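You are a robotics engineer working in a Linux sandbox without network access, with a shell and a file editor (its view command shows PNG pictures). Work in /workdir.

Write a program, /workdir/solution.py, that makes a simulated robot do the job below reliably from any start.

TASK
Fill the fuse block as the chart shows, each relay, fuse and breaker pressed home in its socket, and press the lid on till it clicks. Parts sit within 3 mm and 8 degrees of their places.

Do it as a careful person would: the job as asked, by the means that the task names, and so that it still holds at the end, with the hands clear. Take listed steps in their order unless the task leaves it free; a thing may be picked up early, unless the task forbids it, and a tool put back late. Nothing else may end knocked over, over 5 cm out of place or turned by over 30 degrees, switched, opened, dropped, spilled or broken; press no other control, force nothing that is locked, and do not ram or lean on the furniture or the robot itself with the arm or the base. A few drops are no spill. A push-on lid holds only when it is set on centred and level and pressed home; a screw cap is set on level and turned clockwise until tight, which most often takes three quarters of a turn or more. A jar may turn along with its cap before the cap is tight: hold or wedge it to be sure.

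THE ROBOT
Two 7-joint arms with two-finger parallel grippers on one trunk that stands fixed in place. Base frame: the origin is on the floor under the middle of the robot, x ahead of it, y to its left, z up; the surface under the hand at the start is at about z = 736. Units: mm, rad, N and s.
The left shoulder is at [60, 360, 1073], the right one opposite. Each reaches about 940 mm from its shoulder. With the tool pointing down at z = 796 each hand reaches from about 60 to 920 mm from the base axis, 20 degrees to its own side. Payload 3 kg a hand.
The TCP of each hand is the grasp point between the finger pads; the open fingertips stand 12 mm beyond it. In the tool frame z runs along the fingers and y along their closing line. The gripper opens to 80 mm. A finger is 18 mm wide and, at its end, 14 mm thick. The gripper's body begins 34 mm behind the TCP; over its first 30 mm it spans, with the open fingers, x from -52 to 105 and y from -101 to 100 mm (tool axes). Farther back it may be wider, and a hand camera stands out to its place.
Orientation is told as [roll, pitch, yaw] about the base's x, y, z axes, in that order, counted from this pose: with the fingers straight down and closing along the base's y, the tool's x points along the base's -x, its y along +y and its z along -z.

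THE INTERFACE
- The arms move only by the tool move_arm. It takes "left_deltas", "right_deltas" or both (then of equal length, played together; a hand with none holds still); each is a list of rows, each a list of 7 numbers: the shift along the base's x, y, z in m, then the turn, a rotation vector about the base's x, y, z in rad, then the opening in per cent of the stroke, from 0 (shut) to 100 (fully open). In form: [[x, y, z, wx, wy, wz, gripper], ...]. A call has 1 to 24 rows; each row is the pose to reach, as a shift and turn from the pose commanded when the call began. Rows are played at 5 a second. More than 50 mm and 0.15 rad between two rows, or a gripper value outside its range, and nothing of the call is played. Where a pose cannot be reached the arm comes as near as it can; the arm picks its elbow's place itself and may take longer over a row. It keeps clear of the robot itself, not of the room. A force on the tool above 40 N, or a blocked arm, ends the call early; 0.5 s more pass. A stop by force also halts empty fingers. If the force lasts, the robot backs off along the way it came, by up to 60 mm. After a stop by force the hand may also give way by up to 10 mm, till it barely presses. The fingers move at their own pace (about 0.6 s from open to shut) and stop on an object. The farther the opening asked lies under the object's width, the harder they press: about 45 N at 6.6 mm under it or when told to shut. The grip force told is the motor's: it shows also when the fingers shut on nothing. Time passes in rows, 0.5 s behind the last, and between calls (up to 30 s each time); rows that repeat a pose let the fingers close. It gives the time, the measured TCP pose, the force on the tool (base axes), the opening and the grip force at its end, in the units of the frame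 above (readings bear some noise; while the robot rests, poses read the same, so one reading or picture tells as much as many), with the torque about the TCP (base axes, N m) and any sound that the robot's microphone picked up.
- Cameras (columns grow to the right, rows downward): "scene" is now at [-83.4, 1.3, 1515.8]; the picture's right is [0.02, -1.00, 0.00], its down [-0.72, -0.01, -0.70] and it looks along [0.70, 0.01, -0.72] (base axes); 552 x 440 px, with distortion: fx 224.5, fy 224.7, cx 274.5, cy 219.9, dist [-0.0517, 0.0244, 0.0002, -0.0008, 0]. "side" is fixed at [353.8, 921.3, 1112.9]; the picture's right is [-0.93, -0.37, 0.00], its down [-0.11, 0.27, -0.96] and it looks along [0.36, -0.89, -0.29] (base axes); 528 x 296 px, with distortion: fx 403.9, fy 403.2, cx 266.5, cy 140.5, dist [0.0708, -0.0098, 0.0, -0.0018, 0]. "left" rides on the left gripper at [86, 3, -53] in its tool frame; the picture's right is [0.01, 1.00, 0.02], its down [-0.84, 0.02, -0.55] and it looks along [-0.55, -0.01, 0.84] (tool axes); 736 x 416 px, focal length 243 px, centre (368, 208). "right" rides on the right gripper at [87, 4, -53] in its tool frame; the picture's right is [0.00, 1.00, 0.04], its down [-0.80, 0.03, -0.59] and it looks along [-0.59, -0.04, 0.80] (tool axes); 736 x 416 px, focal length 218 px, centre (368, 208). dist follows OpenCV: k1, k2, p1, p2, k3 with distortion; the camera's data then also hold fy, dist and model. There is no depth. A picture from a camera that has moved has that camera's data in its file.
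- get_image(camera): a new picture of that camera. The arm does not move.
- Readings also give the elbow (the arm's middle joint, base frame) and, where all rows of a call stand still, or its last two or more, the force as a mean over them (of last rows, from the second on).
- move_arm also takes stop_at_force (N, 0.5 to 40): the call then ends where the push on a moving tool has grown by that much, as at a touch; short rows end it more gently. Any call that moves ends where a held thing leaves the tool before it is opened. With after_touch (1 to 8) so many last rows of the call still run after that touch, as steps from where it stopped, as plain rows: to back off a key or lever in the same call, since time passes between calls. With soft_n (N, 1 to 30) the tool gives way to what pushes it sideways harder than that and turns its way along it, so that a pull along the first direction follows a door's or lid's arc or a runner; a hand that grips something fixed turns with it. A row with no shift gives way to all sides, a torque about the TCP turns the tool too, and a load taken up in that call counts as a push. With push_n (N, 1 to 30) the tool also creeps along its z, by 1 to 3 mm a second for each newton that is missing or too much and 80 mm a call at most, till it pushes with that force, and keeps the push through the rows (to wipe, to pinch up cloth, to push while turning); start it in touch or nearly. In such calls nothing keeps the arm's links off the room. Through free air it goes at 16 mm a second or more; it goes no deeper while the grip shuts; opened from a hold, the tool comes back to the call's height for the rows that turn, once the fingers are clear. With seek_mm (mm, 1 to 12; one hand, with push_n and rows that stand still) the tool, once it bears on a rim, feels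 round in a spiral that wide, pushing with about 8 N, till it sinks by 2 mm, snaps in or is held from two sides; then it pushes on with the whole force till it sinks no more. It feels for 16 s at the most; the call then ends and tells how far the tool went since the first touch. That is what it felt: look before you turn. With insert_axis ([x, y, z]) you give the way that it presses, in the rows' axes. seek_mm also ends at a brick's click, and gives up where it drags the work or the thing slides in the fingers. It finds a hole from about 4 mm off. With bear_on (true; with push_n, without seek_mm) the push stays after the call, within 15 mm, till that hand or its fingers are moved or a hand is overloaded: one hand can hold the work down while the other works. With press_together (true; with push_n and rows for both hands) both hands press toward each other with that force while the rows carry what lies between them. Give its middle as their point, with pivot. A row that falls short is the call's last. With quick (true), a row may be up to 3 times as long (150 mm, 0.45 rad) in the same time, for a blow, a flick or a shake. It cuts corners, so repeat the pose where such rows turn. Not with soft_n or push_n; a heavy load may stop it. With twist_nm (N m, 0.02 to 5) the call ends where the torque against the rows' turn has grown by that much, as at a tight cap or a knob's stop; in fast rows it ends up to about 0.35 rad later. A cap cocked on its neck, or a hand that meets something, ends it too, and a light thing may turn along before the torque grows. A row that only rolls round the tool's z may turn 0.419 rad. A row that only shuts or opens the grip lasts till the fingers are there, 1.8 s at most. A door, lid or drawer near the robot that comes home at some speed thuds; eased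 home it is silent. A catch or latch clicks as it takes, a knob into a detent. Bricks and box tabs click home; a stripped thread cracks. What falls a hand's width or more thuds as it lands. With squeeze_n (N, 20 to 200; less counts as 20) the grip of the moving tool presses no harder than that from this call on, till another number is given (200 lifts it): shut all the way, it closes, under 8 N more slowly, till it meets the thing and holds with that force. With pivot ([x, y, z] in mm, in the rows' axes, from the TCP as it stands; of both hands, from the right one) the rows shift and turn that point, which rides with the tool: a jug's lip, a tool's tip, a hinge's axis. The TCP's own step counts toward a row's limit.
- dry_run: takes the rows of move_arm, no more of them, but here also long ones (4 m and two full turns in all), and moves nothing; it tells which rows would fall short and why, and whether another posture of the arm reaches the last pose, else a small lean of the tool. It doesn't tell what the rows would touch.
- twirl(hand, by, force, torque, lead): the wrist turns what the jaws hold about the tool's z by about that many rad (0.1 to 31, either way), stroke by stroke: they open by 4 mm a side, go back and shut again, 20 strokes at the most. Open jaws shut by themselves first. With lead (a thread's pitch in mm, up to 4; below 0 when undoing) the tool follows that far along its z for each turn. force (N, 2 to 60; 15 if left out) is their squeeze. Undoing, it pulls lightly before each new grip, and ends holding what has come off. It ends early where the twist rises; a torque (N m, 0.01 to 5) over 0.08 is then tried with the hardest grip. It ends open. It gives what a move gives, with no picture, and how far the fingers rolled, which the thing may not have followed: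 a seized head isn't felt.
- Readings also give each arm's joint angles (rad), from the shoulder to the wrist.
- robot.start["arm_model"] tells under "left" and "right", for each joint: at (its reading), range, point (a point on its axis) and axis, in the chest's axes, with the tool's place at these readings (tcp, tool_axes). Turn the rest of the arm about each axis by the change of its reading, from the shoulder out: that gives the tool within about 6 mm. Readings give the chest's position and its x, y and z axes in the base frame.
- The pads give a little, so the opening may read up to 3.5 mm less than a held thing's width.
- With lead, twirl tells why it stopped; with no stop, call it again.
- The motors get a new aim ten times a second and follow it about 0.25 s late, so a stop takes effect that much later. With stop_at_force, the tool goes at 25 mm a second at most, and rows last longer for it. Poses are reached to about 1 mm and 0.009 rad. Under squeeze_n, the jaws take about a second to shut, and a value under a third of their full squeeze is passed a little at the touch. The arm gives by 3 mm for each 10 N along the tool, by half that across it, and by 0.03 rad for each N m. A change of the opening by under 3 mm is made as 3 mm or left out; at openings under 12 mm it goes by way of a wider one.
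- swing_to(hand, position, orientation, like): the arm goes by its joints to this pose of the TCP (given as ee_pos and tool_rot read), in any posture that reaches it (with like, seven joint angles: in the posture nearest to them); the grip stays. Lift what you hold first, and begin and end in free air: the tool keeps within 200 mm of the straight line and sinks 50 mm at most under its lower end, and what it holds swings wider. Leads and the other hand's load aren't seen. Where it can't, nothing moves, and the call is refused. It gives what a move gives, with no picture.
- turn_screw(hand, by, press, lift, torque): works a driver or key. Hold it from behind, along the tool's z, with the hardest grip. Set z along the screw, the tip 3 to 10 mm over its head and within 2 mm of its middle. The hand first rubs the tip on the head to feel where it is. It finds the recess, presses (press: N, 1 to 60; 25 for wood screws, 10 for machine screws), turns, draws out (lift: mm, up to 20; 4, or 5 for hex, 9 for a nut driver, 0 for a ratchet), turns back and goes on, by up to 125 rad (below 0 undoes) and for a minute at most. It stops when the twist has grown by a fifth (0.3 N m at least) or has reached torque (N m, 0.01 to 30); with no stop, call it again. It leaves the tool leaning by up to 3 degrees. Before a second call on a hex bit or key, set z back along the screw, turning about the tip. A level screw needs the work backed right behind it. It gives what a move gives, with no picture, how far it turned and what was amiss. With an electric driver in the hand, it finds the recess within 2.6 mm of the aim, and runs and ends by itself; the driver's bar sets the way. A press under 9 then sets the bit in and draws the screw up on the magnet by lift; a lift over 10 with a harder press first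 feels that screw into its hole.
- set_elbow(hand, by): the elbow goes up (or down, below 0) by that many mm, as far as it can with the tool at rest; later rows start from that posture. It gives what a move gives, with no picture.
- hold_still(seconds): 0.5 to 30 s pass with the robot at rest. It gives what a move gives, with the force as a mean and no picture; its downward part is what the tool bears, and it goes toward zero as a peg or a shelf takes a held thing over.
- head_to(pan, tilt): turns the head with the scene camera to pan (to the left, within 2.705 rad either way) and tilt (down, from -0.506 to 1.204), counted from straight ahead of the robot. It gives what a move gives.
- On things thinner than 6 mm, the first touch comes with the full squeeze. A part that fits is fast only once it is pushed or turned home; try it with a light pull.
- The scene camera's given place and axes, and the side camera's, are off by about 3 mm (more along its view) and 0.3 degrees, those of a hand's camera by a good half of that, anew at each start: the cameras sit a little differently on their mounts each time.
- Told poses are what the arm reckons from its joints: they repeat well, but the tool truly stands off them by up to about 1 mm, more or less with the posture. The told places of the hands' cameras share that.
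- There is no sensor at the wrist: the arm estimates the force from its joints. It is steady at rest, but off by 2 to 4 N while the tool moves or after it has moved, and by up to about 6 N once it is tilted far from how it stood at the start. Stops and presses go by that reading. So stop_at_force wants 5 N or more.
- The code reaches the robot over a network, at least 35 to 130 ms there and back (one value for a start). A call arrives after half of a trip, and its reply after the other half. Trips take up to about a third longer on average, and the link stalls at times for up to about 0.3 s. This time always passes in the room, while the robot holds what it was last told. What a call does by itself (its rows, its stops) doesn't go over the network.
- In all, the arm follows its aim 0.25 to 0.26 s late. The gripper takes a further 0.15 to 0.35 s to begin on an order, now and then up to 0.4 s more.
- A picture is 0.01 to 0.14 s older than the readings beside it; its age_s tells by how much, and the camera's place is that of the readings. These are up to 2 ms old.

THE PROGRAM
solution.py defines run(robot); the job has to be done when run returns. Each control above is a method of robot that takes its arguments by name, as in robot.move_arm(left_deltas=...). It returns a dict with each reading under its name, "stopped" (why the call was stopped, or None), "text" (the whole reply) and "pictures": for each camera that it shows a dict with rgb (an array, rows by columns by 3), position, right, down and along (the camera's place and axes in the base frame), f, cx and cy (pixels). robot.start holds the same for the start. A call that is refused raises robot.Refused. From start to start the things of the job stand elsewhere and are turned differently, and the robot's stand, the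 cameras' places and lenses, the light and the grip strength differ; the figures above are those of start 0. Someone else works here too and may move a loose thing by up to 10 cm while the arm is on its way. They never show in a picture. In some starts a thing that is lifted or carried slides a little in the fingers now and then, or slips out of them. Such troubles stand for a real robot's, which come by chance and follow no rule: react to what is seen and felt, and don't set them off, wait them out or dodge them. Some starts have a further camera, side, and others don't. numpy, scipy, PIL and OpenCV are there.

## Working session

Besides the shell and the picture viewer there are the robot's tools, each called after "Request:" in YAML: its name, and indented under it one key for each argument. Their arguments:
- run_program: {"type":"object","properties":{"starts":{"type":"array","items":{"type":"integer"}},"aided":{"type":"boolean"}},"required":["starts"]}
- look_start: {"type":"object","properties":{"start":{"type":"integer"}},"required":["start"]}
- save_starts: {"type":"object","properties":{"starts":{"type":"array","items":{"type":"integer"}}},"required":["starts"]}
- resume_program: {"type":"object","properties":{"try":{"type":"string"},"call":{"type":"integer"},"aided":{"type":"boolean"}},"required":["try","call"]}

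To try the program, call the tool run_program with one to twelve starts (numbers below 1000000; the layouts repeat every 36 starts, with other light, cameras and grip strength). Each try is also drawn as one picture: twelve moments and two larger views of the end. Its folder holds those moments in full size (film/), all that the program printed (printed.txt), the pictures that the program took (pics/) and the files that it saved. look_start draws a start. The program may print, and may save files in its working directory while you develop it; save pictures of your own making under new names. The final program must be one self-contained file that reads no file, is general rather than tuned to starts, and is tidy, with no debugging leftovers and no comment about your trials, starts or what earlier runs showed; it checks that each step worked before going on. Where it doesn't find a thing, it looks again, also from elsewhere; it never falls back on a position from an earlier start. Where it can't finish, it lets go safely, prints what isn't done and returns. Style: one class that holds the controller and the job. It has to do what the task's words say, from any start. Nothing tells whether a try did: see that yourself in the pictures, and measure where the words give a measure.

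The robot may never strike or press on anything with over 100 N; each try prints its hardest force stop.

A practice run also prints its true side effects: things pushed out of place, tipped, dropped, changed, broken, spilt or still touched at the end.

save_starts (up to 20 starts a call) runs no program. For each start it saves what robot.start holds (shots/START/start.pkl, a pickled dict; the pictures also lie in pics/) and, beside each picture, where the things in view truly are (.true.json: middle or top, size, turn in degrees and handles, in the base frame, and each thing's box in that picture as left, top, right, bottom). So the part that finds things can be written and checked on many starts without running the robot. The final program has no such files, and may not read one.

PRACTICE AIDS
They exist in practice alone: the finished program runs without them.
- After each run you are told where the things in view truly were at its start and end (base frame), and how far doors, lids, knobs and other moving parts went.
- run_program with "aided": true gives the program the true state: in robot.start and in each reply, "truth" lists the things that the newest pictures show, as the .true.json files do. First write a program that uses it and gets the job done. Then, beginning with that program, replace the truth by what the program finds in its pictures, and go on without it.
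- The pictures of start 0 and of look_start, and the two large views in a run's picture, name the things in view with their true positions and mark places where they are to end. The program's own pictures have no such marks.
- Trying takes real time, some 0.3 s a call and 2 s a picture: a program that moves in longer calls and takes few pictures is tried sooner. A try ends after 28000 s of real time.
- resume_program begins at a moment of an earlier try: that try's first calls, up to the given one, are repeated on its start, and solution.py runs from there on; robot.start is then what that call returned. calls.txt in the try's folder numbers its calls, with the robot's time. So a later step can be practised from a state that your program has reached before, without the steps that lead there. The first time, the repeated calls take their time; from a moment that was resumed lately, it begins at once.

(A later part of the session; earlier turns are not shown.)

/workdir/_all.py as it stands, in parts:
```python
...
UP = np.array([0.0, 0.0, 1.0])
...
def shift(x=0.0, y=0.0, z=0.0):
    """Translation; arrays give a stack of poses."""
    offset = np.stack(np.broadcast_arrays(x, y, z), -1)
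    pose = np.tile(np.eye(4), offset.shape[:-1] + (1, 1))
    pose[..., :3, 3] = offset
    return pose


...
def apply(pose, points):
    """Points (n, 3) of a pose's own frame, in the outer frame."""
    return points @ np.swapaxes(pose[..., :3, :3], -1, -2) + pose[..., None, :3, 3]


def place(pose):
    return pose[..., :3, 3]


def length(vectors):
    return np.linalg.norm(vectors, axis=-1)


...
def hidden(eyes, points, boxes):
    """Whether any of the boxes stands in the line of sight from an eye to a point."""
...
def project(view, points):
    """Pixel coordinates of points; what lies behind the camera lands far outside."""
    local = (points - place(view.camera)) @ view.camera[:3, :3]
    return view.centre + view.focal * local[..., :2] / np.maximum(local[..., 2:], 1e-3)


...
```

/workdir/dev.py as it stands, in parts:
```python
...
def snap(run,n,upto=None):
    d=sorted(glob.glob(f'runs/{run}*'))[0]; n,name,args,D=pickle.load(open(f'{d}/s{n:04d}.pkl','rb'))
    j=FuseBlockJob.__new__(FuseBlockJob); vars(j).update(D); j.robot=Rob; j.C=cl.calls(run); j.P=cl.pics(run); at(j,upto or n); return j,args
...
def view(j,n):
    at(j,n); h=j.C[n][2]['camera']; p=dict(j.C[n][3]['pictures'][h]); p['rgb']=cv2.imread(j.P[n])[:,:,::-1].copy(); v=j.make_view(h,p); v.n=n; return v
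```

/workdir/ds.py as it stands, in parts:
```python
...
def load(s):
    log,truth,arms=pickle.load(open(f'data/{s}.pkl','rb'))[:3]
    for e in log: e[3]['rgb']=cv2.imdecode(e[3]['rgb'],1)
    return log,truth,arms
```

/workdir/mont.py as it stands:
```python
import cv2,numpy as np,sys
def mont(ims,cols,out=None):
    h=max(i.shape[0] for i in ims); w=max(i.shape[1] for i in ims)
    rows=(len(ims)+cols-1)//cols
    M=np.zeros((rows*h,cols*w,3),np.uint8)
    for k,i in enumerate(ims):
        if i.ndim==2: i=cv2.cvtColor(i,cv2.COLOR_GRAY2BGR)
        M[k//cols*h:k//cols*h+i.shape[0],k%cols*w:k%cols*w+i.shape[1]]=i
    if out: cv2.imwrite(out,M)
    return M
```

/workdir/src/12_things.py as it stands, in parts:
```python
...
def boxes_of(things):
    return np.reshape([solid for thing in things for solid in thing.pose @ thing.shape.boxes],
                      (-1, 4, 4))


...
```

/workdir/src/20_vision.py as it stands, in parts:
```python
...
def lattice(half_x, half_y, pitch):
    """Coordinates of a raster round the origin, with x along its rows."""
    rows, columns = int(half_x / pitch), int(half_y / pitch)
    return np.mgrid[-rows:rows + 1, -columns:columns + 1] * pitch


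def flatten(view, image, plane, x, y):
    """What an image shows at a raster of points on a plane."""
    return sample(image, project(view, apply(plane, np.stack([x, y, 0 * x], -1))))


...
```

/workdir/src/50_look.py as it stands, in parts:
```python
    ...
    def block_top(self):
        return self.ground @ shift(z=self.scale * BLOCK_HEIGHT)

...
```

Request:
run_program:
  starts: [66,61,71,63,68,40,44]
  aided: false

```text
start 66: the program ran to its end; ended at 1891 s after 973 calls; force stops 0; side effects: none; picture: runs/028_start66/film.png
truly, at the start (base frame, mm): large relay middle [645.0, 612.0, 749.0], turned 20.0 degrees; large relay middle [739.0, 541.0, 749.0], turned -25.0 degrees; large relay middle [735.0, 96.0, 749.0], turned 158.0 degrees; small relay middle [504.0, 595.0, 743.0], turned -15.0 degrees; small relay middle [734.0, 478.0, 743.0], turned 40.0 degrees; small relay middle [819.0, 249.0, 743.0], turned -164.0 degrees; small relay middle [701.0, 410.0, 743.0], turned -48.0 degrees; red fuse middle [798.0, -165.0, 739.0], turned -53.0 degrees; green fuse middle [570.0, 135.0, 739.0], turned -53.0 degrees; blue fuse middle [553.0, -113.0, 739.0], turned 170.0 degrees; circuit breaker middle [782.0, 123.0, 741.0], turned 179.0 degrees; yellow fuse middle [489.0, 153.0, 739.0], turned -68.0 degrees; orange fuse middle [865.0, 195.0, 739.0], turned -72.0 degrees; green fuse middle [565.0, -32.0, 739.0], turned -180.0 degrees; circuit breaker middle [478.0, -32.0, 741.0], turned 34.0 degrees; fuse block lid middle [827.0, -24.0, 763.0], turned -75.0 degrees
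truly, at the end (base frame, mm): large relay middle [715.0, 298.0, 784.0], turned 96.0 degrees; large relay middle [628.0, 289.0, 785.0], turned -84.0 degrees; large relay middle [671.0, 293.0, 784.0], turned -84.0 degrees; small relay middle [661.0, 244.0, 784.0], turned 96.0 degrees; small relay middle [691.0, 247.0, 784.0], turned 96.0 degrees; small relay middle [631.0, 241.0, 785.0], turned 96.0 degrees; small relay middle [722.0, 251.0, 785.0], turned 96.0 degrees; red fuse middle [728.0, 197.0, 783.0], turned 96.0 degrees; green fuse middle [697.0, 194.0, 782.0], turned 96.0 degrees; blue fuse middle [667.0, 191.0, 782.0], turned 96.0 degrees; circuit breaker middle [641.0, 140.0, 785.0], turned 96.0 degrees; yellow fuse middle [733.0, 150.0, 782.0], turned 96.0 degrees; orange fuse middle [702.0, 147.0, 781.0], turned 96.0 degrees; green fuse middle [672.0, 144.0, 782.0], turned 96.0 degrees; circuit breaker middle [636.0, 188.0, 785.0], turned 96.0 degrees; fuse block lid middle [679.0, 220.0, 796.0], turned -84.0 degrees
2 setbacks; The block is filled and its lid is on.

start 61: the program ran to its end; ended at 1680 s after 916 calls; force stops 0; side effects: none; picture: runs/028_start61/film.png
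truly, at the start (base frame, mm): large relay middle [749.0, 608.0, 753.0], turned -21.0 degrees; large relay middle [747.0, 459.0, 753.0], turned -8.0 degrees; large relay middle [487.0, 284.0, 753.0], turned -102.0 degrees; small relay middle [673.0, 560.0, 746.0], turned 101.0 degrees; small relay middle [537.0, 533.0, 765.0], turned -74.0 degrees; small relay middle [820.0, 261.0, 746.0], turned 141.0 degrees; small relay middle [739.0, 149.0, 746.0], turned -154.0 degrees; red fuse middle [543.0, 13.0, 742.0], turned -121.0 degrees; green fuse middle [461.0, 365.0, 742.0], turned -41.0 degrees; blue fuse middle [568.0, -46.0, 742.0], turned -104.0 degrees; yellow fuse middle [795.0, 149.0, 742.0], turned 177.0 degrees; orange fuse middle [777.0, 208.0, 742.0], turned -165.0 degrees; green fuse middle [704.0, -73.0, 762.0], turned 103.0 degrees; circuit breaker middle [441.0, 205.0, 744.0], turned -131.0 degrees; fuse block lid middle [835.0, 6.0, 768.0], turned -68.0 degrees
truly, at the end (base frame, mm): large relay middle [639.0, 347.0, 790.0], turned -78.0 degrees; large relay middle [684.0, 357.0, 790.0], turned -79.0 degrees; large relay middle [593.0, 338.0, 791.0], turned -79.0 degrees; small relay middle [632.0, 294.0, 792.0], turned 102.0 degrees; small relay middle [600.0, 288.0, 792.0], turned -78.0 degrees; small relay middle [665.0, 301.0, 792.0], turned 102.0 degrees; small relay middle [697.0, 307.0, 791.0], turned 102.0 degrees; red fuse middle [708.0, 251.0, 787.0], turned 101.0 degrees; green fuse middle [676.0, 245.0, 787.0], turned 101.0 degrees; blue fuse middle [644.0, 238.0, 788.0], turned 101.0 degrees; orange fuse middle [686.0, 195.0, 788.0], turned -79.0 degrees; green fuse middle [654.0, 189.0, 788.0], turned -79.0 degrees; circuit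 breaker middle [622.0, 182.0, 791.0], turned 101.0 degrees; fuse block lid middle [654.0, 271.0, 803.0], turned -79.0 degrees
1 setbacks; The block is filled and its lid is on.

start 71: the program ran to its end; ended at 1316 s after 699 calls; force stops 0; side effects: none; picture: runs/028_start71/film.png
truly, at the start (base frame, mm): large relay middle [449.0, 275.0, 752.0], turned -150.0 degrees; large relay middle [593.0, -51.0, 752.0], turned -163.0 degrees; large relay middle [707.0, 208.0, 752.0], turned -40.0 degrees; small relay middle [567.0, 19.0, 746.0], turned 103.0 degrees; small relay middle [876.0, 83.0, 746.0], turned 3.0 degrees; small relay middle [709.0, 314.0, 746.0], turned -120.0 degrees; small relay middle [692.0, 409.0, 746.0], turned 49.0 degrees; red fuse middle [769.0, -349.0, 743.0], turned -163.0 degrees; green fuse middle [524.0, 58.0, 743.0], turned 125.0 degrees; blue fuse middle [523.0, -131.0, 743.0], turned -78.0 degrees; circuit breaker middle [543.0, 130.0, 744.0], turned -164.0 degrees; yellow fuse middle [677.0, -52.0, 744.0], turned -38.0 degrees; orange fuse middle [522.0, -242.0, 743.0], turned -17.0 degrees; green fuse middle [648.0, -328.0, 743.0], turned 103.0 degrees; circuit breaker middle [825.0, 57.0, 744.0], turned 67.0 degrees; fuse block lid middle [817.0, -131.0, 765.0], turned 105.0 degrees
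truly, at the end (base frame, mm): large relay middle [636.0, 142.0, 785.0], turned 95.0 degrees; large relay middle [676.0, 145.0, 785.0], turned -85.0 degrees; small relay middle [665.0, 100.0, 785.0], turned 95.0 degrees; small relay middle [723.0, 105.0, 786.0], turned 95.0 degrees; small relay middle [694.0, 102.0, 786.0], turned 95.0 degrees; small relay middle [637.0, 97.0, 785.0], turned 95.0 degrees; red fuse middle [727.0, 55.0, 782.0], turned 95.0 degrees; green fuse middle [698.0, 53.0, 782.0], turned 95.0 degrees; blue fuse middle [670.0, 50.0, 782.0], turned 95.0 degrees; circuit breaker middle [645.0, 3.0, 785.0], turned 95.0 degrees; yellow fuse middle [731.0, 10.0, 783.0], turned 95.0 degrees; orange fuse middle [702.0, 8.0, 782.0], turned 95.0 degrees; green fuse middle [674.0, 6.0, 783.0], turned 95.0 degrees; circuit breaker middle [641.0, 47.0, 785.0], turned 95.0 degrees; fuse block lid middle [682.0, 77.0, 796.0], turned 95.0 degrees
0 setbacks; The block is filled and its lid is on.

start 63: the program ran to its end; ended at 1305 s after 674 calls; force stops 0; side effects: none; picture: runs/028_start63/film.png
truly, at the start (base frame, mm): large relay middle [763.0, 145.0, 751.0], turned 124.0 degrees; large relay middle [483.0, 179.0, 751.0], turned -130.0 degrees; large relay middle [694.0, 248.0, 751.0], turned 175.0 degrees; small relay middle [616.0, 376.0, 745.0], turned -34.0 degrees; small relay middle [429.0, 231.0, 745.0], turned -24.0 degrees; small relay middle [536.0, -22.0, 745.0], turned 21.0 degrees; small relay middle [743.0, 335.0, 745.0], turned -5.0 degrees; red fuse middle [754.0, -245.0, 741.0], turned -173.0 degrees; green fuse middle [686.0, 110.0, 741.0], turned 106.0 degrees; blue fuse middle [508.0,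 -273.0, 741.0], turned -162.0 degrees; circuit breaker middle [479.0, -399.0, 742.0], turned 164.0 degrees; yellow fuse middle [477.0, -319.0, 741.0], turned 21.0 degrees; orange fuse middle [807.0, -193.0, 741.0], turned -165.0 degrees; green fuse middle [548.0, -261.0, 741.0], turned 73.0 degrees; circuit breaker middle [536.0, -181.0, 742.0], turned -161.0 degrees; fuse block lid middle [819.0, -408.0, 764.0], turned 177.0 degrees
truly, at the end (base frame, mm): large relay middle [697.0, 22.0, 785.0], turned 96.0 degrees; large relay middle [655.0, 17.0, 784.0], turned 96.0 degrees; large relay middle [613.0, 12.0, 785.0], turned 96.0 degrees; small relay middle [616.0, -34.0, 786.0], turned 97.0 degrees; small relay middle [675.0, -27.0, 786.0], turned 96.0 degrees; small relay middle [704.0, -24.0, 786.0], turned 96.0 degrees; small relay middle [645.0, -30.0, 785.0], turned 96.0 degrees; red fuse middle [710.0, -76.0, 782.0], turned 96.0 degrees; green fuse middle [656.0, -128.0, 782.0], turned 96.0 degrees; blue fuse middle [651.0, -82.0, 782.0], turned 96.0 degrees; circuit breaker middle [626.0, -131.0, 785.0], turned 96.0 degrees; yellow fuse middle [715.0, -121.0, 782.0], turned 96.0 degrees; orange fuse middle [685.0, -125.0, 782.0], turned 96.0 degrees; green fuse middle [680.0, -79.0, 782.0], turned 96.0 degrees; circuit breaker middle [621.0, -85.0, 785.0], turned 97.0 degrees; fuse block lid middle [663.0, -54.0, 796.0], turned -84.0 degrees
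0 setbacks; The block is filled and its lid is on.

start 68: the program ran to its end; ended at 1563 s after 821 calls; force stops 0; side effects: none; picture: runs/028_start68/film.png
truly, at the start (base frame, mm): large relay middle [723.0, 161.0, 752.0], turned -37.0 degrees; large relay middle [778.0, 207.0, 752.0], turned -45.0 degrees; large relay middle [562.0, 20.0, 752.0], turned -34.0 degrees; small relay middle [509.0, 248.0, 746.0], turned 176.0 degrees; small relay middle [520.0, 193.0, 746.0], turned -95.0 degrees; small relay middle [761.0, 295.0, 746.0], turned -113.0 degrees; small relay middle [733.0, 347.0, 746.0], turned 72.0 degrees; red fuse middle [615.0, -92.0, 742.0], turned -110.0 degrees; green fuse middle [497.0, 126.0, 742.0], turned 106.0 degrees; blue fuse middle [810.0, 54.0, 742.0], turned -48.0 degrees; circuit breaker middle [671.0, -130.0, 743.0], turned -98.0 degrees; yellow fuse middle [556.0, -228.0, 742.0], turned 57.0 degrees; orange fuse middle [756.0, -157.0, 742.0], turned 93.0 degrees; green fuse middle [772.0, -394.0, 742.0], turned 38.0 degrees; circuit breaker middle [791.0, -110.0, 743.0], turned 175.0 degrees; fuse block lid middle [907.0, -251.0, 767.0], turned -161.0 degrees
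truly, at the end (base frame, mm): large relay middle [643.0, 82.0, 790.0], turned 99.0 degrees; large relay middle [734.0, 97.0, 789.0], turned -81.0 degrees; small relay middle [649.0, 33.0, 790.0], turned 99.0 degrees; small relay middle [681.0, 38.0, 790.0], turned 99.0 degrees; small relay middle [746.0, 48.0, 791.0], turned 99.0 degrees; small relay middle [713.0, 43.0, 790.0], turned 99.0 degrees; red fuse middle [754.0, -8.0, 787.0], turned 99.0 degrees; green fuse middle [722.0, -13.0, 787.0], turned 99.0 degrees; blue fuse middle [690.0, -18.0, 787.0], turned 99.0 degrees; circuit breaker middle [666.0, -73.0, 790.0], turned 99.0 degrees; yellow fuse middle [762.0, -57.0, 787.0], turned 99.0 degrees; orange fuse middle [730.0, -62.0, 787.0], turned 99.0 degrees; green fuse middle [698.0, -68.0, 787.0], turned 99.0 degrees; circuit breaker middle [658.0, -23.0, 790.0], turned 99.0 degrees; fuse block lid middle [701.0, 13.0, 802.0], turned -81.0 degrees
0 setbacks; The block is filled and its lid is on.

start 40: the program ran to its end; ended at 1732 s after 912 calls; force stops 0; side effects: none; picture: runs/028_start40/film.png
truly, at the start (base frame, mm): large relay middle [546.0, 281.0, 749.0], turned -18.0 degrees; large relay middle [526.0, 560.0, 749.0], turned 7.0 degrees; large relay middle [671.0, 440.0, 749.0], turned 73.0 degrees; small relay middle [474.0, 297.0, 742.0], turned -101.0 degrees; small relay middle [659.0, 368.0, 742.0], turned -177.0 degrees; small relay middle [398.0, 368.0, 742.0], turned -139.0 degrees; small relay middle [783.0, 287.0, 742.0], turned 91.0 degrees; red fuse middle [600.0, -273.0, 738.0], turned -87.0 degrees; green fuse middle [661.0, -254.0, 738.0], turned -19.0 degrees; blue fuse middle [522.0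, 62.0, 738.0], turned -44.0 degrees; circuit breaker middle [772.0, 207.0, 740.0], turned -37.0 degrees; yellow fuse middle [835.0, 173.0, 738.0], turned 111.0 degrees; orange fuse middle [854.0, 32.0, 738.0], turned -178.0 degrees; green fuse middle [512.0, 157.0, 738.0], turned -46.0 degrees; circuit breaker middle [845.0, 108.0, 740.0], turned 57.0 degrees; fuse block lid middle [809.0, -125.0, 763.0], turned -71.0 degrees
truly, at the end (base frame, mm): large relay middle [591.0, 239.0, 786.0], turned -81.0 degrees; large relay middle [637.0, 246.0, 786.0], turned -81.0 degrees; large relay middle [683.0, 254.0, 787.0], turned -81.0 degrees; small relay middle [661.0, 199.0, 786.0], turned 99.0 degrees; small relay middle [629.0, 194.0, 786.0], turned 99.0 degrees; small relay middle [597.0, 189.0, 786.0], turned 99.0 degrees; small relay middle [694.0, 204.0, 787.0], turned 99.0 degrees; red fuse middle [702.0, 148.0, 783.0], turned 99.0 degrees; green fuse middle [646.0, 88.0, 783.0], turned 99.0 degrees; blue fuse middle [638.0, 138.0, 783.0], turned 99.0 degrees; circuit breaker middle [606.0, 133.0, 786.0], turned 99.0 degrees; yellow fuse middle [710.0, 99.0, 783.0], turned 99.0 degrees; orange fuse middle [678.0, 94.0, 783.0], turned 99.0 degrees; green fuse middle [670.0, 144.0, 783.0], turned 99.0 degrees; circuit breaker middle [614.0, 83.0, 786.0], turned 99.0 degrees; fuse block lid middle [649.0, 170.0, 798.0], turned 99.0 degrees
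1 setbacks; The block is filled and its lid is on.

start 44: the program ran to its end; ended at 1644 s after 862 calls; force stops 0; side effects: none; picture: runs/028_start44/film.png
truly, at the start (base frame, mm): large relay middle [650.0, 102.0, 747.0], turned -132.0 degrees; large relay middle [886.0, 144.0, 747.0], turned -78.0 degrees; large relay middle [566.0, 355.0, 747.0], turned -174.0 degrees; small relay middle [664.0, 176.0, 741.0], turned -116.0 degrees; small relay middle [802.0, 414.0, 741.0], turned -23.0 degrees; small relay middle [806.0, 141.0, 741.0], turned 35.0 degrees; small relay middle [834.0, 224.0, 741.0], turned 89.0 degrees; red fuse middle [747.0, -113.0, 737.0], turned 46.0 degrees; green fuse middle [594.0, -48.0, 737.0], turned 99.0 degrees; blue fuse middle [516.0, -117.0, 737.0], turned 153.0 degrees; circuit breaker middle [818.0, -143.0, 739.0], turned 169.0 degrees; yellow fuse middle [763.0, -214.0, 737.0], turned -88.0 degrees; orange fuse middle [579.0, -98.0, 737.0], turned -6.0 degrees; green fuse middle [520.0, -185.0, 737.0], turned -118.0 degrees; circuit breaker middle [890.0, 84.0, 739.0], turned 162.0 degrees; fuse block lid middle [911.0, -298.0, 760.0], turned -109.0 degrees
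truly, at the end (base frame, mm): large relay middle [754.0, 94.0, 782.0], turned -104.0 degrees; large relay middle [796.0, 84.0, 781.0], turned -104.0 degrees; large relay middle [713.0, 104.0, 781.0], turned -104.0 degrees; small relay middle [757.0, 45.0, 781.0], turned 76.0 degrees; small relay middle [728.0, 53.0, 781.0], turned 76.0 degrees; small relay middle [699.0, 60.0, 782.0], turned 76.0 degrees; small relay middle [786.0, 38.0, 781.0], turned 76.0 degrees; green fuse middle [744.0, -5.0, 778.0], turned 76.0 degrees; blue fuse middle [715.0, 2.0, 779.0], turned 76.0 degrees; circuit breaker middle [686.0, 9.0, 781.0], turned 76.0 degrees; yellow fuse middle [762.0, -58.0, 778.0], turned 76.0 degrees; orange fuse middle [733.0, -51.0, 778.0], turned 76.0 degrees; green fuse middle [704.0, -43.0, 778.0], turned 76.0 degrees; circuit breaker middle [675.0, -36.0, 781.0], turned 76.0 degrees; fuse block lid middle [737.0, 25.0, 793.0], turned -104.0 degrees
3 setbacks; The block is filled and its lid is on.
```

```bash
cd /workdir && ls runs/028_start61 runs/028_start61/film | head -60; for s in 66 61 71 63 68 40 44; do echo == $s; grep -a "Setback" runs/028_start$s/printed.txt | cut -c1-120; done; cat sb.sh; cat dbg_tail.py | head -80
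```

```text
runs/028_start61:
calls.pkl
calls.txt
film
film.png
log.txt
o0074_i.jpg
o0084_i.jpg
o0102_i.jpg
o0138_i.jpg
o0156_i.jpg
o0190_i.jpg
o0208_i.jpg
o0243_i.jpg
o0261_i.jpg
o0295_i.jpg
o0305_i.jpg
o0323_i.jpg
o0357_i.jpg
o0375_i.jpg
o0409_i.jpg
o0427_i.jpg
o0461_i.jpg
o0479_i.jpg
o0514_i.jpg
o0546_i.jpg
o0563_i.jpg
o0597_i.jpg
o0667_i.jpg
o0703_l.jpg
o0707_i.jpg
o0725_i.jpg
o0760_i.jpg
o0764_i.jpg
o0775_i.jpg
o0793_i.jpg
o0827_i.jpg
o0858_i.jpg
o0882_l.jpg
o0899_l.jpg
pics
printed.txt
s0000.pkl
s0043.pkl
s0048.pkl
s0069.pkl
s0080.pkl
s0097.pkl
s0134.pkl
s0151.pkl
s0186.pkl
s0203.pkl
s0239.pkl
s0256.pkl
s0291.pkl
s0301.pkl
s0318.pkl
s0353.pkl
s0370.pkl
s0405.pkl
== 66
== 61
== 71
== 63
== 68
== 40
== 44
date; for d in runs/$1*; do echo -n "== ${d#runs/} "; grep PRINT $d/log.txt | sed 's/PRINT //; s/Setback: //' | sort | uniq -c | tr -s ' ' | tr '\n' ';'; echo; done


# ---- DEV ONLY
import time, pickle, traceback, base64, zlib, copy
np.set_printoptions(precision=1, suppress=True, linewidth=200)
_LOG = open('log.txt', 'w')
def log(*a): _print(*a, file=_LOG, flush=True)
class _Rec:
    def __init__(s, r, n=0):
        s.r = r; s.n = n; s.start = r.start; s.Refused = r.Refused; s.truth = r.start.get('truth', []); s.f = open('calls.pkl', 'wb')
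    def __getattr__(s, name):
        def call(**k):
            s.n += 1
            try: out = getattr(s.r, name)(**k)
            except s.r.Refused as e:
                log(f'      #{s.n} {name} REFUSED {str(e)[:300]}'); raise
            if name == 'get_image':
                s.truth = out.get('truth', [])
                for p in out['pictures'].values(): p['n'] = s.n
            slim = {a: b for a, b in out.items() if a != 'pictures'}
            slim['pictures'] = {c: {a: b for a, b in p.items() if a != 'rgb'} for c, p in (out.get('pictures') or {}).items()}
            pickle.dump((s.n, name, k, slim), s.f); s.f.flush()
            odd = {a: b for a, b in out.items() if b and not a.startswith(('left_', 'right_', 'chest', 'head')) and a not in ('t', 'text', 'pictures', 'truth') and 'joints allow' not in a and not a.startswith(('stops so', 'stopped in'))}
            h = 'left' if 'left_deltas' in k else 'right'
            if k.get('stop_at_force') in (TOUCH, LIGHT_PUSH): log(f'      #{s.n} push {h} {k["stop_at_force"]} -> {"snap" in str(out.get("heard"))}', np.array(out[h + '_ee_pos']))
            elif 'snap' in str(out.get('heard')): log(f'      #{s.n} snap at', s.force)
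            elif odd: log(f'      #{s.n} {name}', str({a[-24:]: str(b).split(';')[0][-70:] for a, b in odd.items()})[:400])
            s.force = out.get(h + '_wrist_force')
            return out
        return call
def _brief(x):
    if isinstance(x, np.ndarray): return str(place(x)) if x.shape == (4, 4) else str(x) if x.size < 8 else f'[{len(x)}]'
    if isinstance(x, Record):
        d = vars(x); o = []
        if 'shape' in d: o.append(getattr(x.shape, 'name', 'shape'))
        if 'pose' in d: o += [str(place(x.pose)), 'ax' + str(np.round(x.pose[:3, 2], 2).tolist())]
        if 'goal' in d: o += [x.hand, str(place(x.goal)), 'z' + str(np.round(x.goal[:3, 2], 2).tolist())]
        if 'slide' in d: o.append('slide' + str(place(x.slide)))
        if 'tint' in d: o.append(f'hue {heading(x.tint) / DEG:.0f}/{length(x.tint):.2f}')
        o += [f'{k}={d[k]:.2f}' if isinstance(d[k], (float, np.floating)) else f'{k}={d[k]}' for k in ('score', 'purpose', 'width', 'play', 'n') if k in d]
        return '<' + ' '.join(o) + '>'
    if isinstance(x, list): return '[' + ', '.join(map(_brief, x[:3])) + (f' +{len(x) - 3}' if len(x) > 3 else '') + ']'
    if isinstance(x, (float, np.floating)): return f'{x:.2f}'
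    return str(x)[:60] if not isinstance(x, dict) else '{}'
def _true(j, shape, pose):
    c = place(pose @ shift(z=0 if shape.name == 'lid' else -shape.travel / 2))
    T = [t for t in j.robot.truth if 'centre' in t]
    if not T: return ''
    t = min(T, key=lambda t: length(c - t['centre'])); return f"~{t['name']} d={c - t['centre']} tilt {t.get('tilt')}"
def _crop(v, shape, T):
    n = int(min(400, 3.4 * v.focal * length(shape.half) / length(place(T) - place(v.camera)) + 30)); z = 240 / n
    u = np.clip(project(v, place(T)), 0, (735, 415)); im = cv2.resize(cv2.getRectSubPix(v.rgb[:, :, ::-1].copy(), (n, n), tuple(u)), (240, 240), interpolation=cv2.INTER_CUBIC)
    m = len(shape.steps); eye = place(inverse(T) @ v.camera); P = shape.points[:m]
    vis = (((eye - P) * shape.faces[0]).sum(1) > 0) | (((eye - P) * shape.faces[1]).sum(1) > 0); vis &= shape.on_body[:m] | ~hidden(eye[None], P, shape.boxes[:1])
    for a, b in zip(*[np.clip(((project(v, apply(T, (P + s * shape.steps)[vis])) - u) * z + 119.5) * 16, -1e6, 1e6) for s in (-.25, .25)]):
        cv2.line(im, tuple(a.astype(int).tolist()), tuple(b.astype(int).tolist()), (255, 0, 255), 1, cv2.LINE_AA, 4)
    cv2.putText(im, str(getattr(v, 'n', 0)), (3, 14), 0, .5, (0, 255, 255)); return im
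def _save(j, tag, views, shape, T):
    cv2.imwrite(f'o{j.robot.n:04d}_{tag}.jpg', np.hstack([_crop(v, shape, T) for v in views]))
_depth = [0]
def _wrap(name):
    f = getattr(FuseBlockJob, name)
    def g(j, *a, **k):
        if name in ('attempt',) or name in SNAP:
            pickle.dump((j.robot.n, name, [x for x in a if not callable(x)], {x: y for x, y in vars(j).items() if x not in ('robot', 'first_views', 'state', '_views')}), open(f's{j.robot.n:04d}.pkl', 'wb'))
        pre = f"{j.state['t']:6.0f} #{j.robot.n} " + ' ' * _depth[0]
        if name in OPEN: log(pre + name, *map(_brief, [x for x in a if not callable(x)]))
        if name == 'enter':
            v = j.picture(a[0]); h = j.held[a[0]]; log('         in hand', _brief(h), _true(j, h.shape, j.pose(a[0]) @ h.pose))
        _depth[0] += 1; t = time.process_time()
        try: r = f(j, *a, **k)
        except RuntimeError as e:
            log(pre + name, 'RAISED', e); raise
        finally: _depth[0] -= 1
        if name not in OPEN or r is not None: log(pre + name, *([] if name in OPEN else map(_brief, a)), '->', _brief(r), place(j.pose(a[0])) if name == 'bear_down' else j.opening(a[0]) if name == 'take' else '', f'({time.process_time() - t:.1f}s)')
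        if name == 'inspect' and r: log('        ', _true(j, r[0].shape, r[0].pose)); _save(j, 'i', j._views[-2:], r[0].shape, r[0].pose)
        if name == 'inspect_lid': q = j.lids[0]; log('        ', _brief(q), _true(j, q.shape, q.pose)); _save(j, 'l', j._views[-2:], q.shape, q.pose)
        
        if name == 'measure_grip' and j.held[a[0]]:
            h = j.held[a[0]]; log('         in hand', _brief(h), _true(j, h.shape, j.pose(a[0]) @ h.pose)); _save(j, 'g', a[1], h.shape, j.pose(a[0]) @ h.pose)
```

View /workdir/runs/028_start61/film.png

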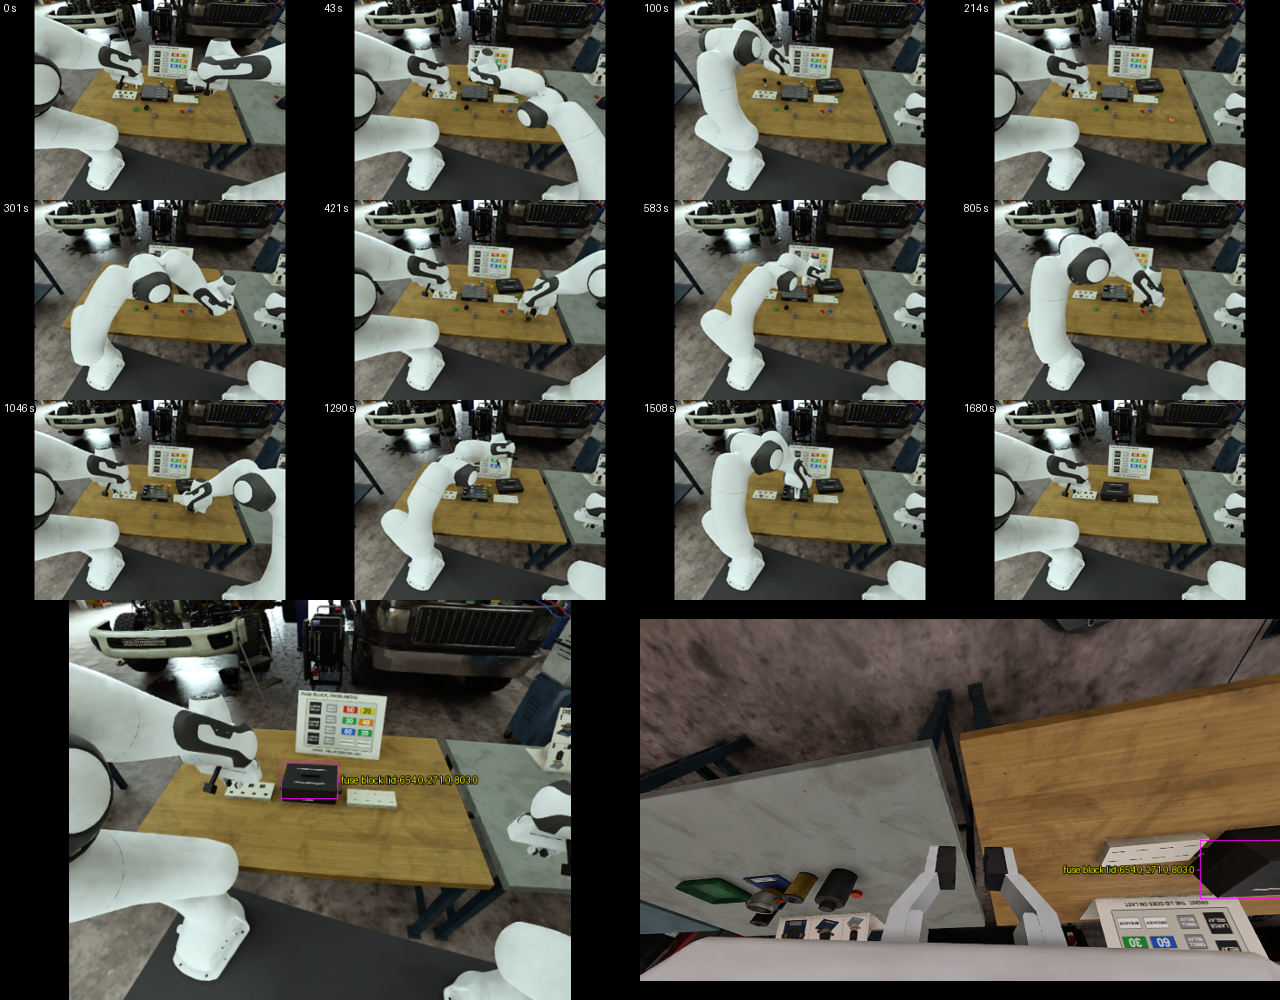

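```bash
cd /workdir && bash sb.sh 028; cat runs/028_start61/printed.txt | tail -3; ls runs/028_start61/pics | tail -8; ls runs/028_start61/film; for s in 66 61 71 63 68 40 44; do echo -n "$s snaps: "; grep -c "snap at\|-> True \[" runs/028_start$s/log.txt; done; cat dev.py | head -40
```

```text
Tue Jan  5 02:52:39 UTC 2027
== 028_start40  1 The block is filled and its lid is on.; 1 the right hand did not get hold of the small relay.;
== 028_start44  1 The block is filled and its lid is on.; 2 the breaker cannot be reached.; 1 the right hand did not get hold of the breaker.;
== 028_start61  1 The block is filled and its lid is on.; 1 the fuse does not go in.;
== 028_start63  1 The block is filled and its lid is on.;
== 028_start66  1 The block is filled and its lid is on.; 2 the large relay slipped out of the right hand.;
== 028_start68  1 The block is filled and its lid is on.;
== 028_start71  1 The block is filled and its lid is on.;
1 setbacks; The block is filled and its lid is on.
939_left.json
939_left.png
954_left.json
954_left.png
956_left.json
956_left.png
966_left.json
966_left.png
00_0s.png
01_43s.png
02_100s.png
03_214s.png
04_301s.png
05_421s.png
06_583s.png
07_805s.png
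08_1046s.png
09_1290s.png
10_1508s.png
11_1680s.png
66 snaps: 32
61 snaps: 32
71 snaps: 32
63 snaps: 32
68 snaps: 32
40 snaps: 32
44 snaps: 32
import os; os.environ['OMP_NUM_THREADS']=os.environ['OPENBLAS_NUM_THREADS']='1'
import pickle,time,sys,ds,glob
_s=''.join(open(f).read() for f in sorted(glob.glob('src/*.py')))
if not os.path.exists('_all.py') or open('_all.py').read()!=_s: open('_all.py','w').write(_s)
from _all import *
from mont import mont
np.set_printoptions(precision=2,suppress=True,linewidth=200); cv2.setNumThreads(1)
def setup(s):
    log,truth,_=ds.load(s); log=[e for e in log if e[1]!='scene']
    class R: start=pickle.load(open(f'shots/{s}/start.pkl','rb'))
    j=FuseBlockJob(R); V=[]
    for e in log: j.state=e[2]; V.append(j.make_view(e[1],e[3])); V[-1].tag=e[0]
    j.calibrate([v for v in V if v.tag=='cal'])
    for v in V: j.correct(v); develop(v,j.neutral[v.hand])
    return j,V,truth
def kind(t): return [n for n in('lid','chart',*PARTS) if n in t['name']][0]
def crop(v,shape,T,n=90,z=2.5,c=None):
    u=project(v,place(T) if c is None else c); im=cv2.resize(cv2.getRectSubPix(v.rgb[:,:,::-1].copy(),(n,n),tuple(np.clip(u,0,(735,415)))),None,fx=z,fy=z,interpolation=cv2.INTER_CUBIC)
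    if shape is not None:
        m=len(shape.steps); eye=place(inverse(T)@v.camera); P=shape.points[:m]
        vis=(((eye-P)*shape.faces[0]).sum(1)>0)|(((eye-P)*shape.faces[1]).sum(1)>0); vis&=shape.on_body[:m]|~hidden(eye[None],P,shape.boxes[:1])
        for a,b in zip(*[((project(v,apply(T,(P+s*shape.steps)[vis]))-u)*z+n*z/2-.5)*16 for s in(-.3,.3)]): cv2.line(im,tuple(a.astype(int).tolist()),tuple(b.astype(int).tolist()),(255,0,255),1,cv2.LINE_AA,4)
    return im
import cl
class Rob:
    class Refused(Exception): pass
def snap(run,n,upto=None):
    d=sorted(glob.glob(f'runs/{run}*'))[0]; n,name,args,D=pickle.load(open(f'{d}/s{n:04d}.pkl','rb'))
    j=FuseBlockJob.__new__(FuseBlockJob); vars(j).update(D); j.robot=Rob; j.C=cl.calls(run); j.P=cl.pics(run); at(j,upto or n); return j,args
def at(j,n):
    while j.C[n][1]=='get_image': n-=1
    j.state=j.C[n][3]
def view(j,n):
    at(j,n); h=j.C[n][2]['camera']; p=dict(j.C[n][3]['pictures'][h]); p['rgb']=cv2.imread(j.P[n])[:,:,::-1].copy(); v=j.make_view(h,p); v.n=n; return v
```

```bash
cd /workdir && cat > fullchk.py <<'E'
from dev import *
import json,re
ims=[]
for d in sorted(glob.glob(f'runs/{sys.argv[1]}*')):
    run=d[5:]
    ns=sorted(int(f[-8:-4]) for f in glob.glob(d+'/s*.pkl'))
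    first=None
    for n in ns[::-1]:
        _,_,_,D=pickle.load(open(f'{d}/s{n:04d}.pkl','rb'))
        if D['sockets'] and all(s.filled for s in D['sockets']): first=n
        else: break
    if first is None: continue
    j,_=snap(run,first)
    V=[view(j,n) for n in j.P if n>first]
    c=place(j.block_top())+15*UP
    def q(v):
        u=project(v,apply(j.block_top(),np.array([[x,y,15.] for x in(-60,0,60) for y in(-90,0,90)])))
        return ((u>0)&(u<(736,416))).all(1).sum()-3*hidden(place(v.camera)[None],c[None],boxes_of(j.lids))[0]-5*(v is V[-1])+(place(v.camera)-c)[2]/length(place(v.camera)-c)
    v=max(V,key=q)
    im=flatten(v,v.rgb,j.block_top()@shift(z=20),*lattice(95,125,.7))[::-1,::-1,::-1].copy()
    cv2.putText(im,run,(3,14),0,.5,(0,255,255)); ims.append(im)
while len(ims)%4: ims.append(0*ims[0])
cv2.imwrite('v/a.png',np.vstack([np.hstack(ims[i:i+4]) for i in range(0,len(ims),4)]))
E
python fullchk.py 028
```

```text
(no output)
```

View /workdir/v/a.png

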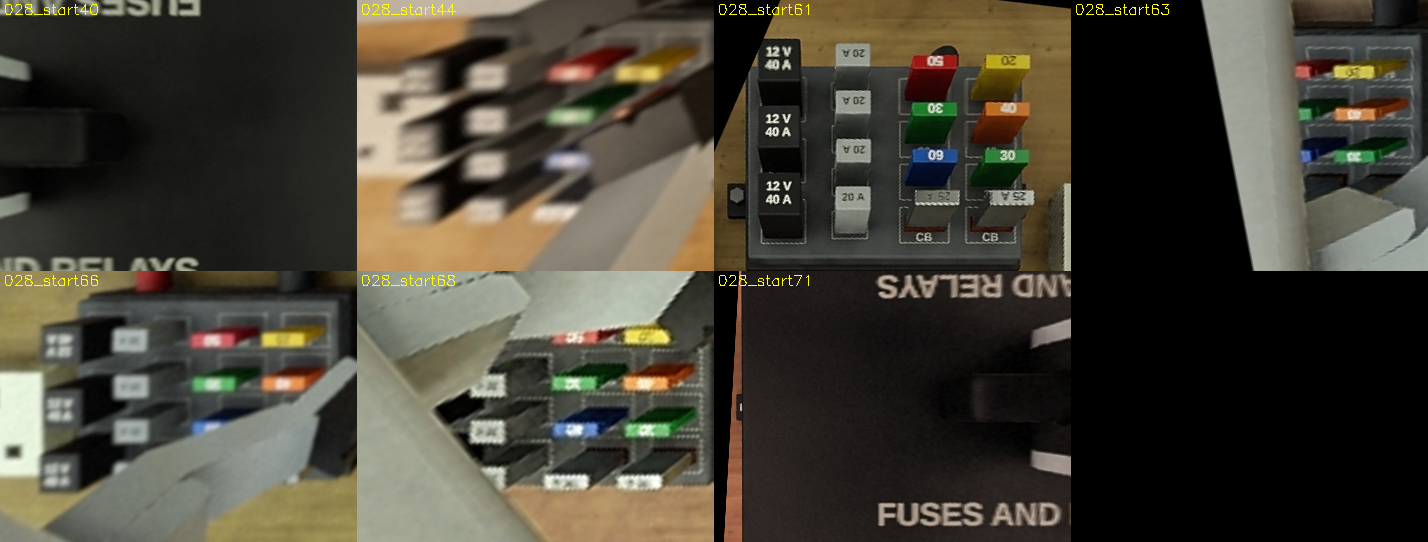

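```bash
cd /workdir && cat ctx.sh; grep -n "cannot be reached\|did not get hold" -B14 -A3 runs/028_start44/log.txt | grep -v "push \|snap at" | cut -c1-210 | head -70
```

```text
# ctx.sh RUN pattern before after
grep -B${3:-6} -A${4:-0} "$2" runs/$1/log.txt | grep -v "RAISED\|attempt" | sed 's/ hue [^ >]*//g; s/([0-9].[0-9]s)//; s/  */ /g; s/ax\[0.0, 0.0, 1.0\]//g' | cut -c1-190
57-   255 #119   press_home right <fuse [773.6 -13.1 784.8] ax[0.0, 0.0, 1.0] hue 1/0.72>
58-   261 #122    enter right <fuse [773.6 -13.1 784.8] ax[0.0, 0.0, 1.0] hue 1/0.72> [773.7 -12.7 794.4]
59-         in hand <fuse [ 2.  -0.   9.3] ax[-0.17, 0.0, -0.99] width=7.26> 
62-   261 #122    enter -> True  (0.0s)
63-   270 #127    bear_down right -> True [773.9 -12.5 794.3] (0.0s)
64-   210 #98 attempt -> True  (1.4s)
65-   272 #129 attempt <breaker [ 819.  -137.   738.8] ax[0.18, 0.98, -0.02] hue -173/0.00 score=0.54>
66-   272 #129  inspect [ 819.  -137.   738.8] 155 50 -> [<breaker [ 819.2 -136.5  738.8] ax[0.18, 0.98, -0.02] hue -154/0.02 score=0.64>]  (1.0s)
67-         
68-   275 #133  advance <breaker [ 819.2 -136.5  738.8] ax[0.18, 0.98, -0.02] hue -154/0.02 score=0.64> <breaker [686.3   9.  787.2] ax[0.0, 0.0, 1.0] hue -172/0.01>
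69-   275 #133   pick <breaker [ 819.2 -136.5  738.8] ax[0.18, 0.98, -0.02] hue -154/0.02 score=0.64> <right [ 817.4 -146.1  748.5] z[0.03, 0.15, -0.99] purpose=pass width=27.30 play=13>
70-   282 #136    take right <> [ 819.2 -136.5  738.8] 27.30 -> False 0.0 (0.0s)
71:   275 #133   pick RAISED the right hand did not get hold of the breaker
72-   287 #140   attempt left
73-   287 #140   attempt -> True  (0.0s)
74-   287 #140   attempt right
75-   287 #140   attempt -> True  (0.0s)
76:   275 #133  advance RAISED the right hand did not get hold of the breaker
77:PRINT Setback: the right hand did not get hold of the breaker.
78-   272 #129 attempt -> False  (1.2s)
79-   287 #140 attempt <breaker [891.3  89.4 738.8] ax[0.3, 0.95, -0.02] hue 39/0.06 score=0.61>
80-   287 #140  inspect [891.3  89.4 738.8] 155 50 -> [<breaker [891.4  89.1 738.8] ax[0.31, 0.95, -0.02] hue -128/0.01 score=0.69>, <large relay [884.4 148.8 747.1] ax[-0.23, 0.97, 0.0] hue 15/0.06 score=0.56>
81-         
82-   296 #145  advance <breaker [891.4  89.1 738.8] ax[0.31, 0.95, -0.02] hue -128/0.01 score=0.69> <breaker [686.3   9.  787.2] ax[0.0, 0.0, 1.0] hue -172/0.01>
83-   303 #146   attempt left
84-   303 #146   attempt -> True  (0.0s)
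85-   303 #146   attempt right
86-   303 #146   attempt -> True  (0.0s)
87:   296 #145  advance RAISED the breaker cannot be reached
88:PRINT Setback: the breaker cannot be reached.
89-   287 #140 attempt -> False  (6.5s)
90-   303 #146 attempt <large relay [884.4 148.8 747.1] ax[-0.23, 0.97, 0.0] hue 15/0.06 score=0.56>
91-   303 #146  inspect [884.4 148.8 747.1] 155 50 -> [<large relay [884.4 148.9 747.1] ax[-0.21, 0.98, 0.0] hue 12/0.07 score=0.74>, <small relay [825.4 153.4 740.8] ax[0.59, -0.81, 0.0] hue 22/0.01 score=0.69
--
381-  1371 #725    enter -> True  (0.0s)
383-  1378 #730    bear_down right -> True [700.6  60.2 801.3] (0.0s)
384-  1327 #702 attempt -> True  (1.3s)
385-  1387 #737 attempt <breaker [891.2  89.3 738.8] ax[0.3, 0.95, -0.02] hue 7/0.01 score=0.60>
386-  1387 #737  inspect [891.2  89.3 738.8] 170 50 -> [<breaker [891.6  89.3 738.8] ax[0.3, 0.95, -0.02] hue 29/0.02 score=0.69>]  (1.3s)
387-         
388-  1397 #742  advance <breaker [891.6  89.3 738.8] ax[0.3, 0.95, -0.02] hue 29/0.02 score=0.69> <breaker [674.9 -36.1 787.2] ax[0.0, 0.0, 1.0] hue -171/0.01>
389-  1408 #743   attempt left
390-  1408 #743   attempt -> True  (0.0s)
391-  1408 #743   attempt right
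392-  1408 #743   attempt -> True  (0.0s)
393:  1397 #742  advance RAISED the breaker cannot be reached
394:PRINT Setback: the breaker cannot be reached.
395-  1387 #737 attempt -> False  (10.3s)
396-  1408 #743 attempt <breaker [714.3  96.  793.2] ax[0.91, -0.34, 0.25] hue -54/0.00 score=0.37>
397-  1408 #743  inspect [714.3  96.  793.2] 155 50 -> []  (2.0s)
```

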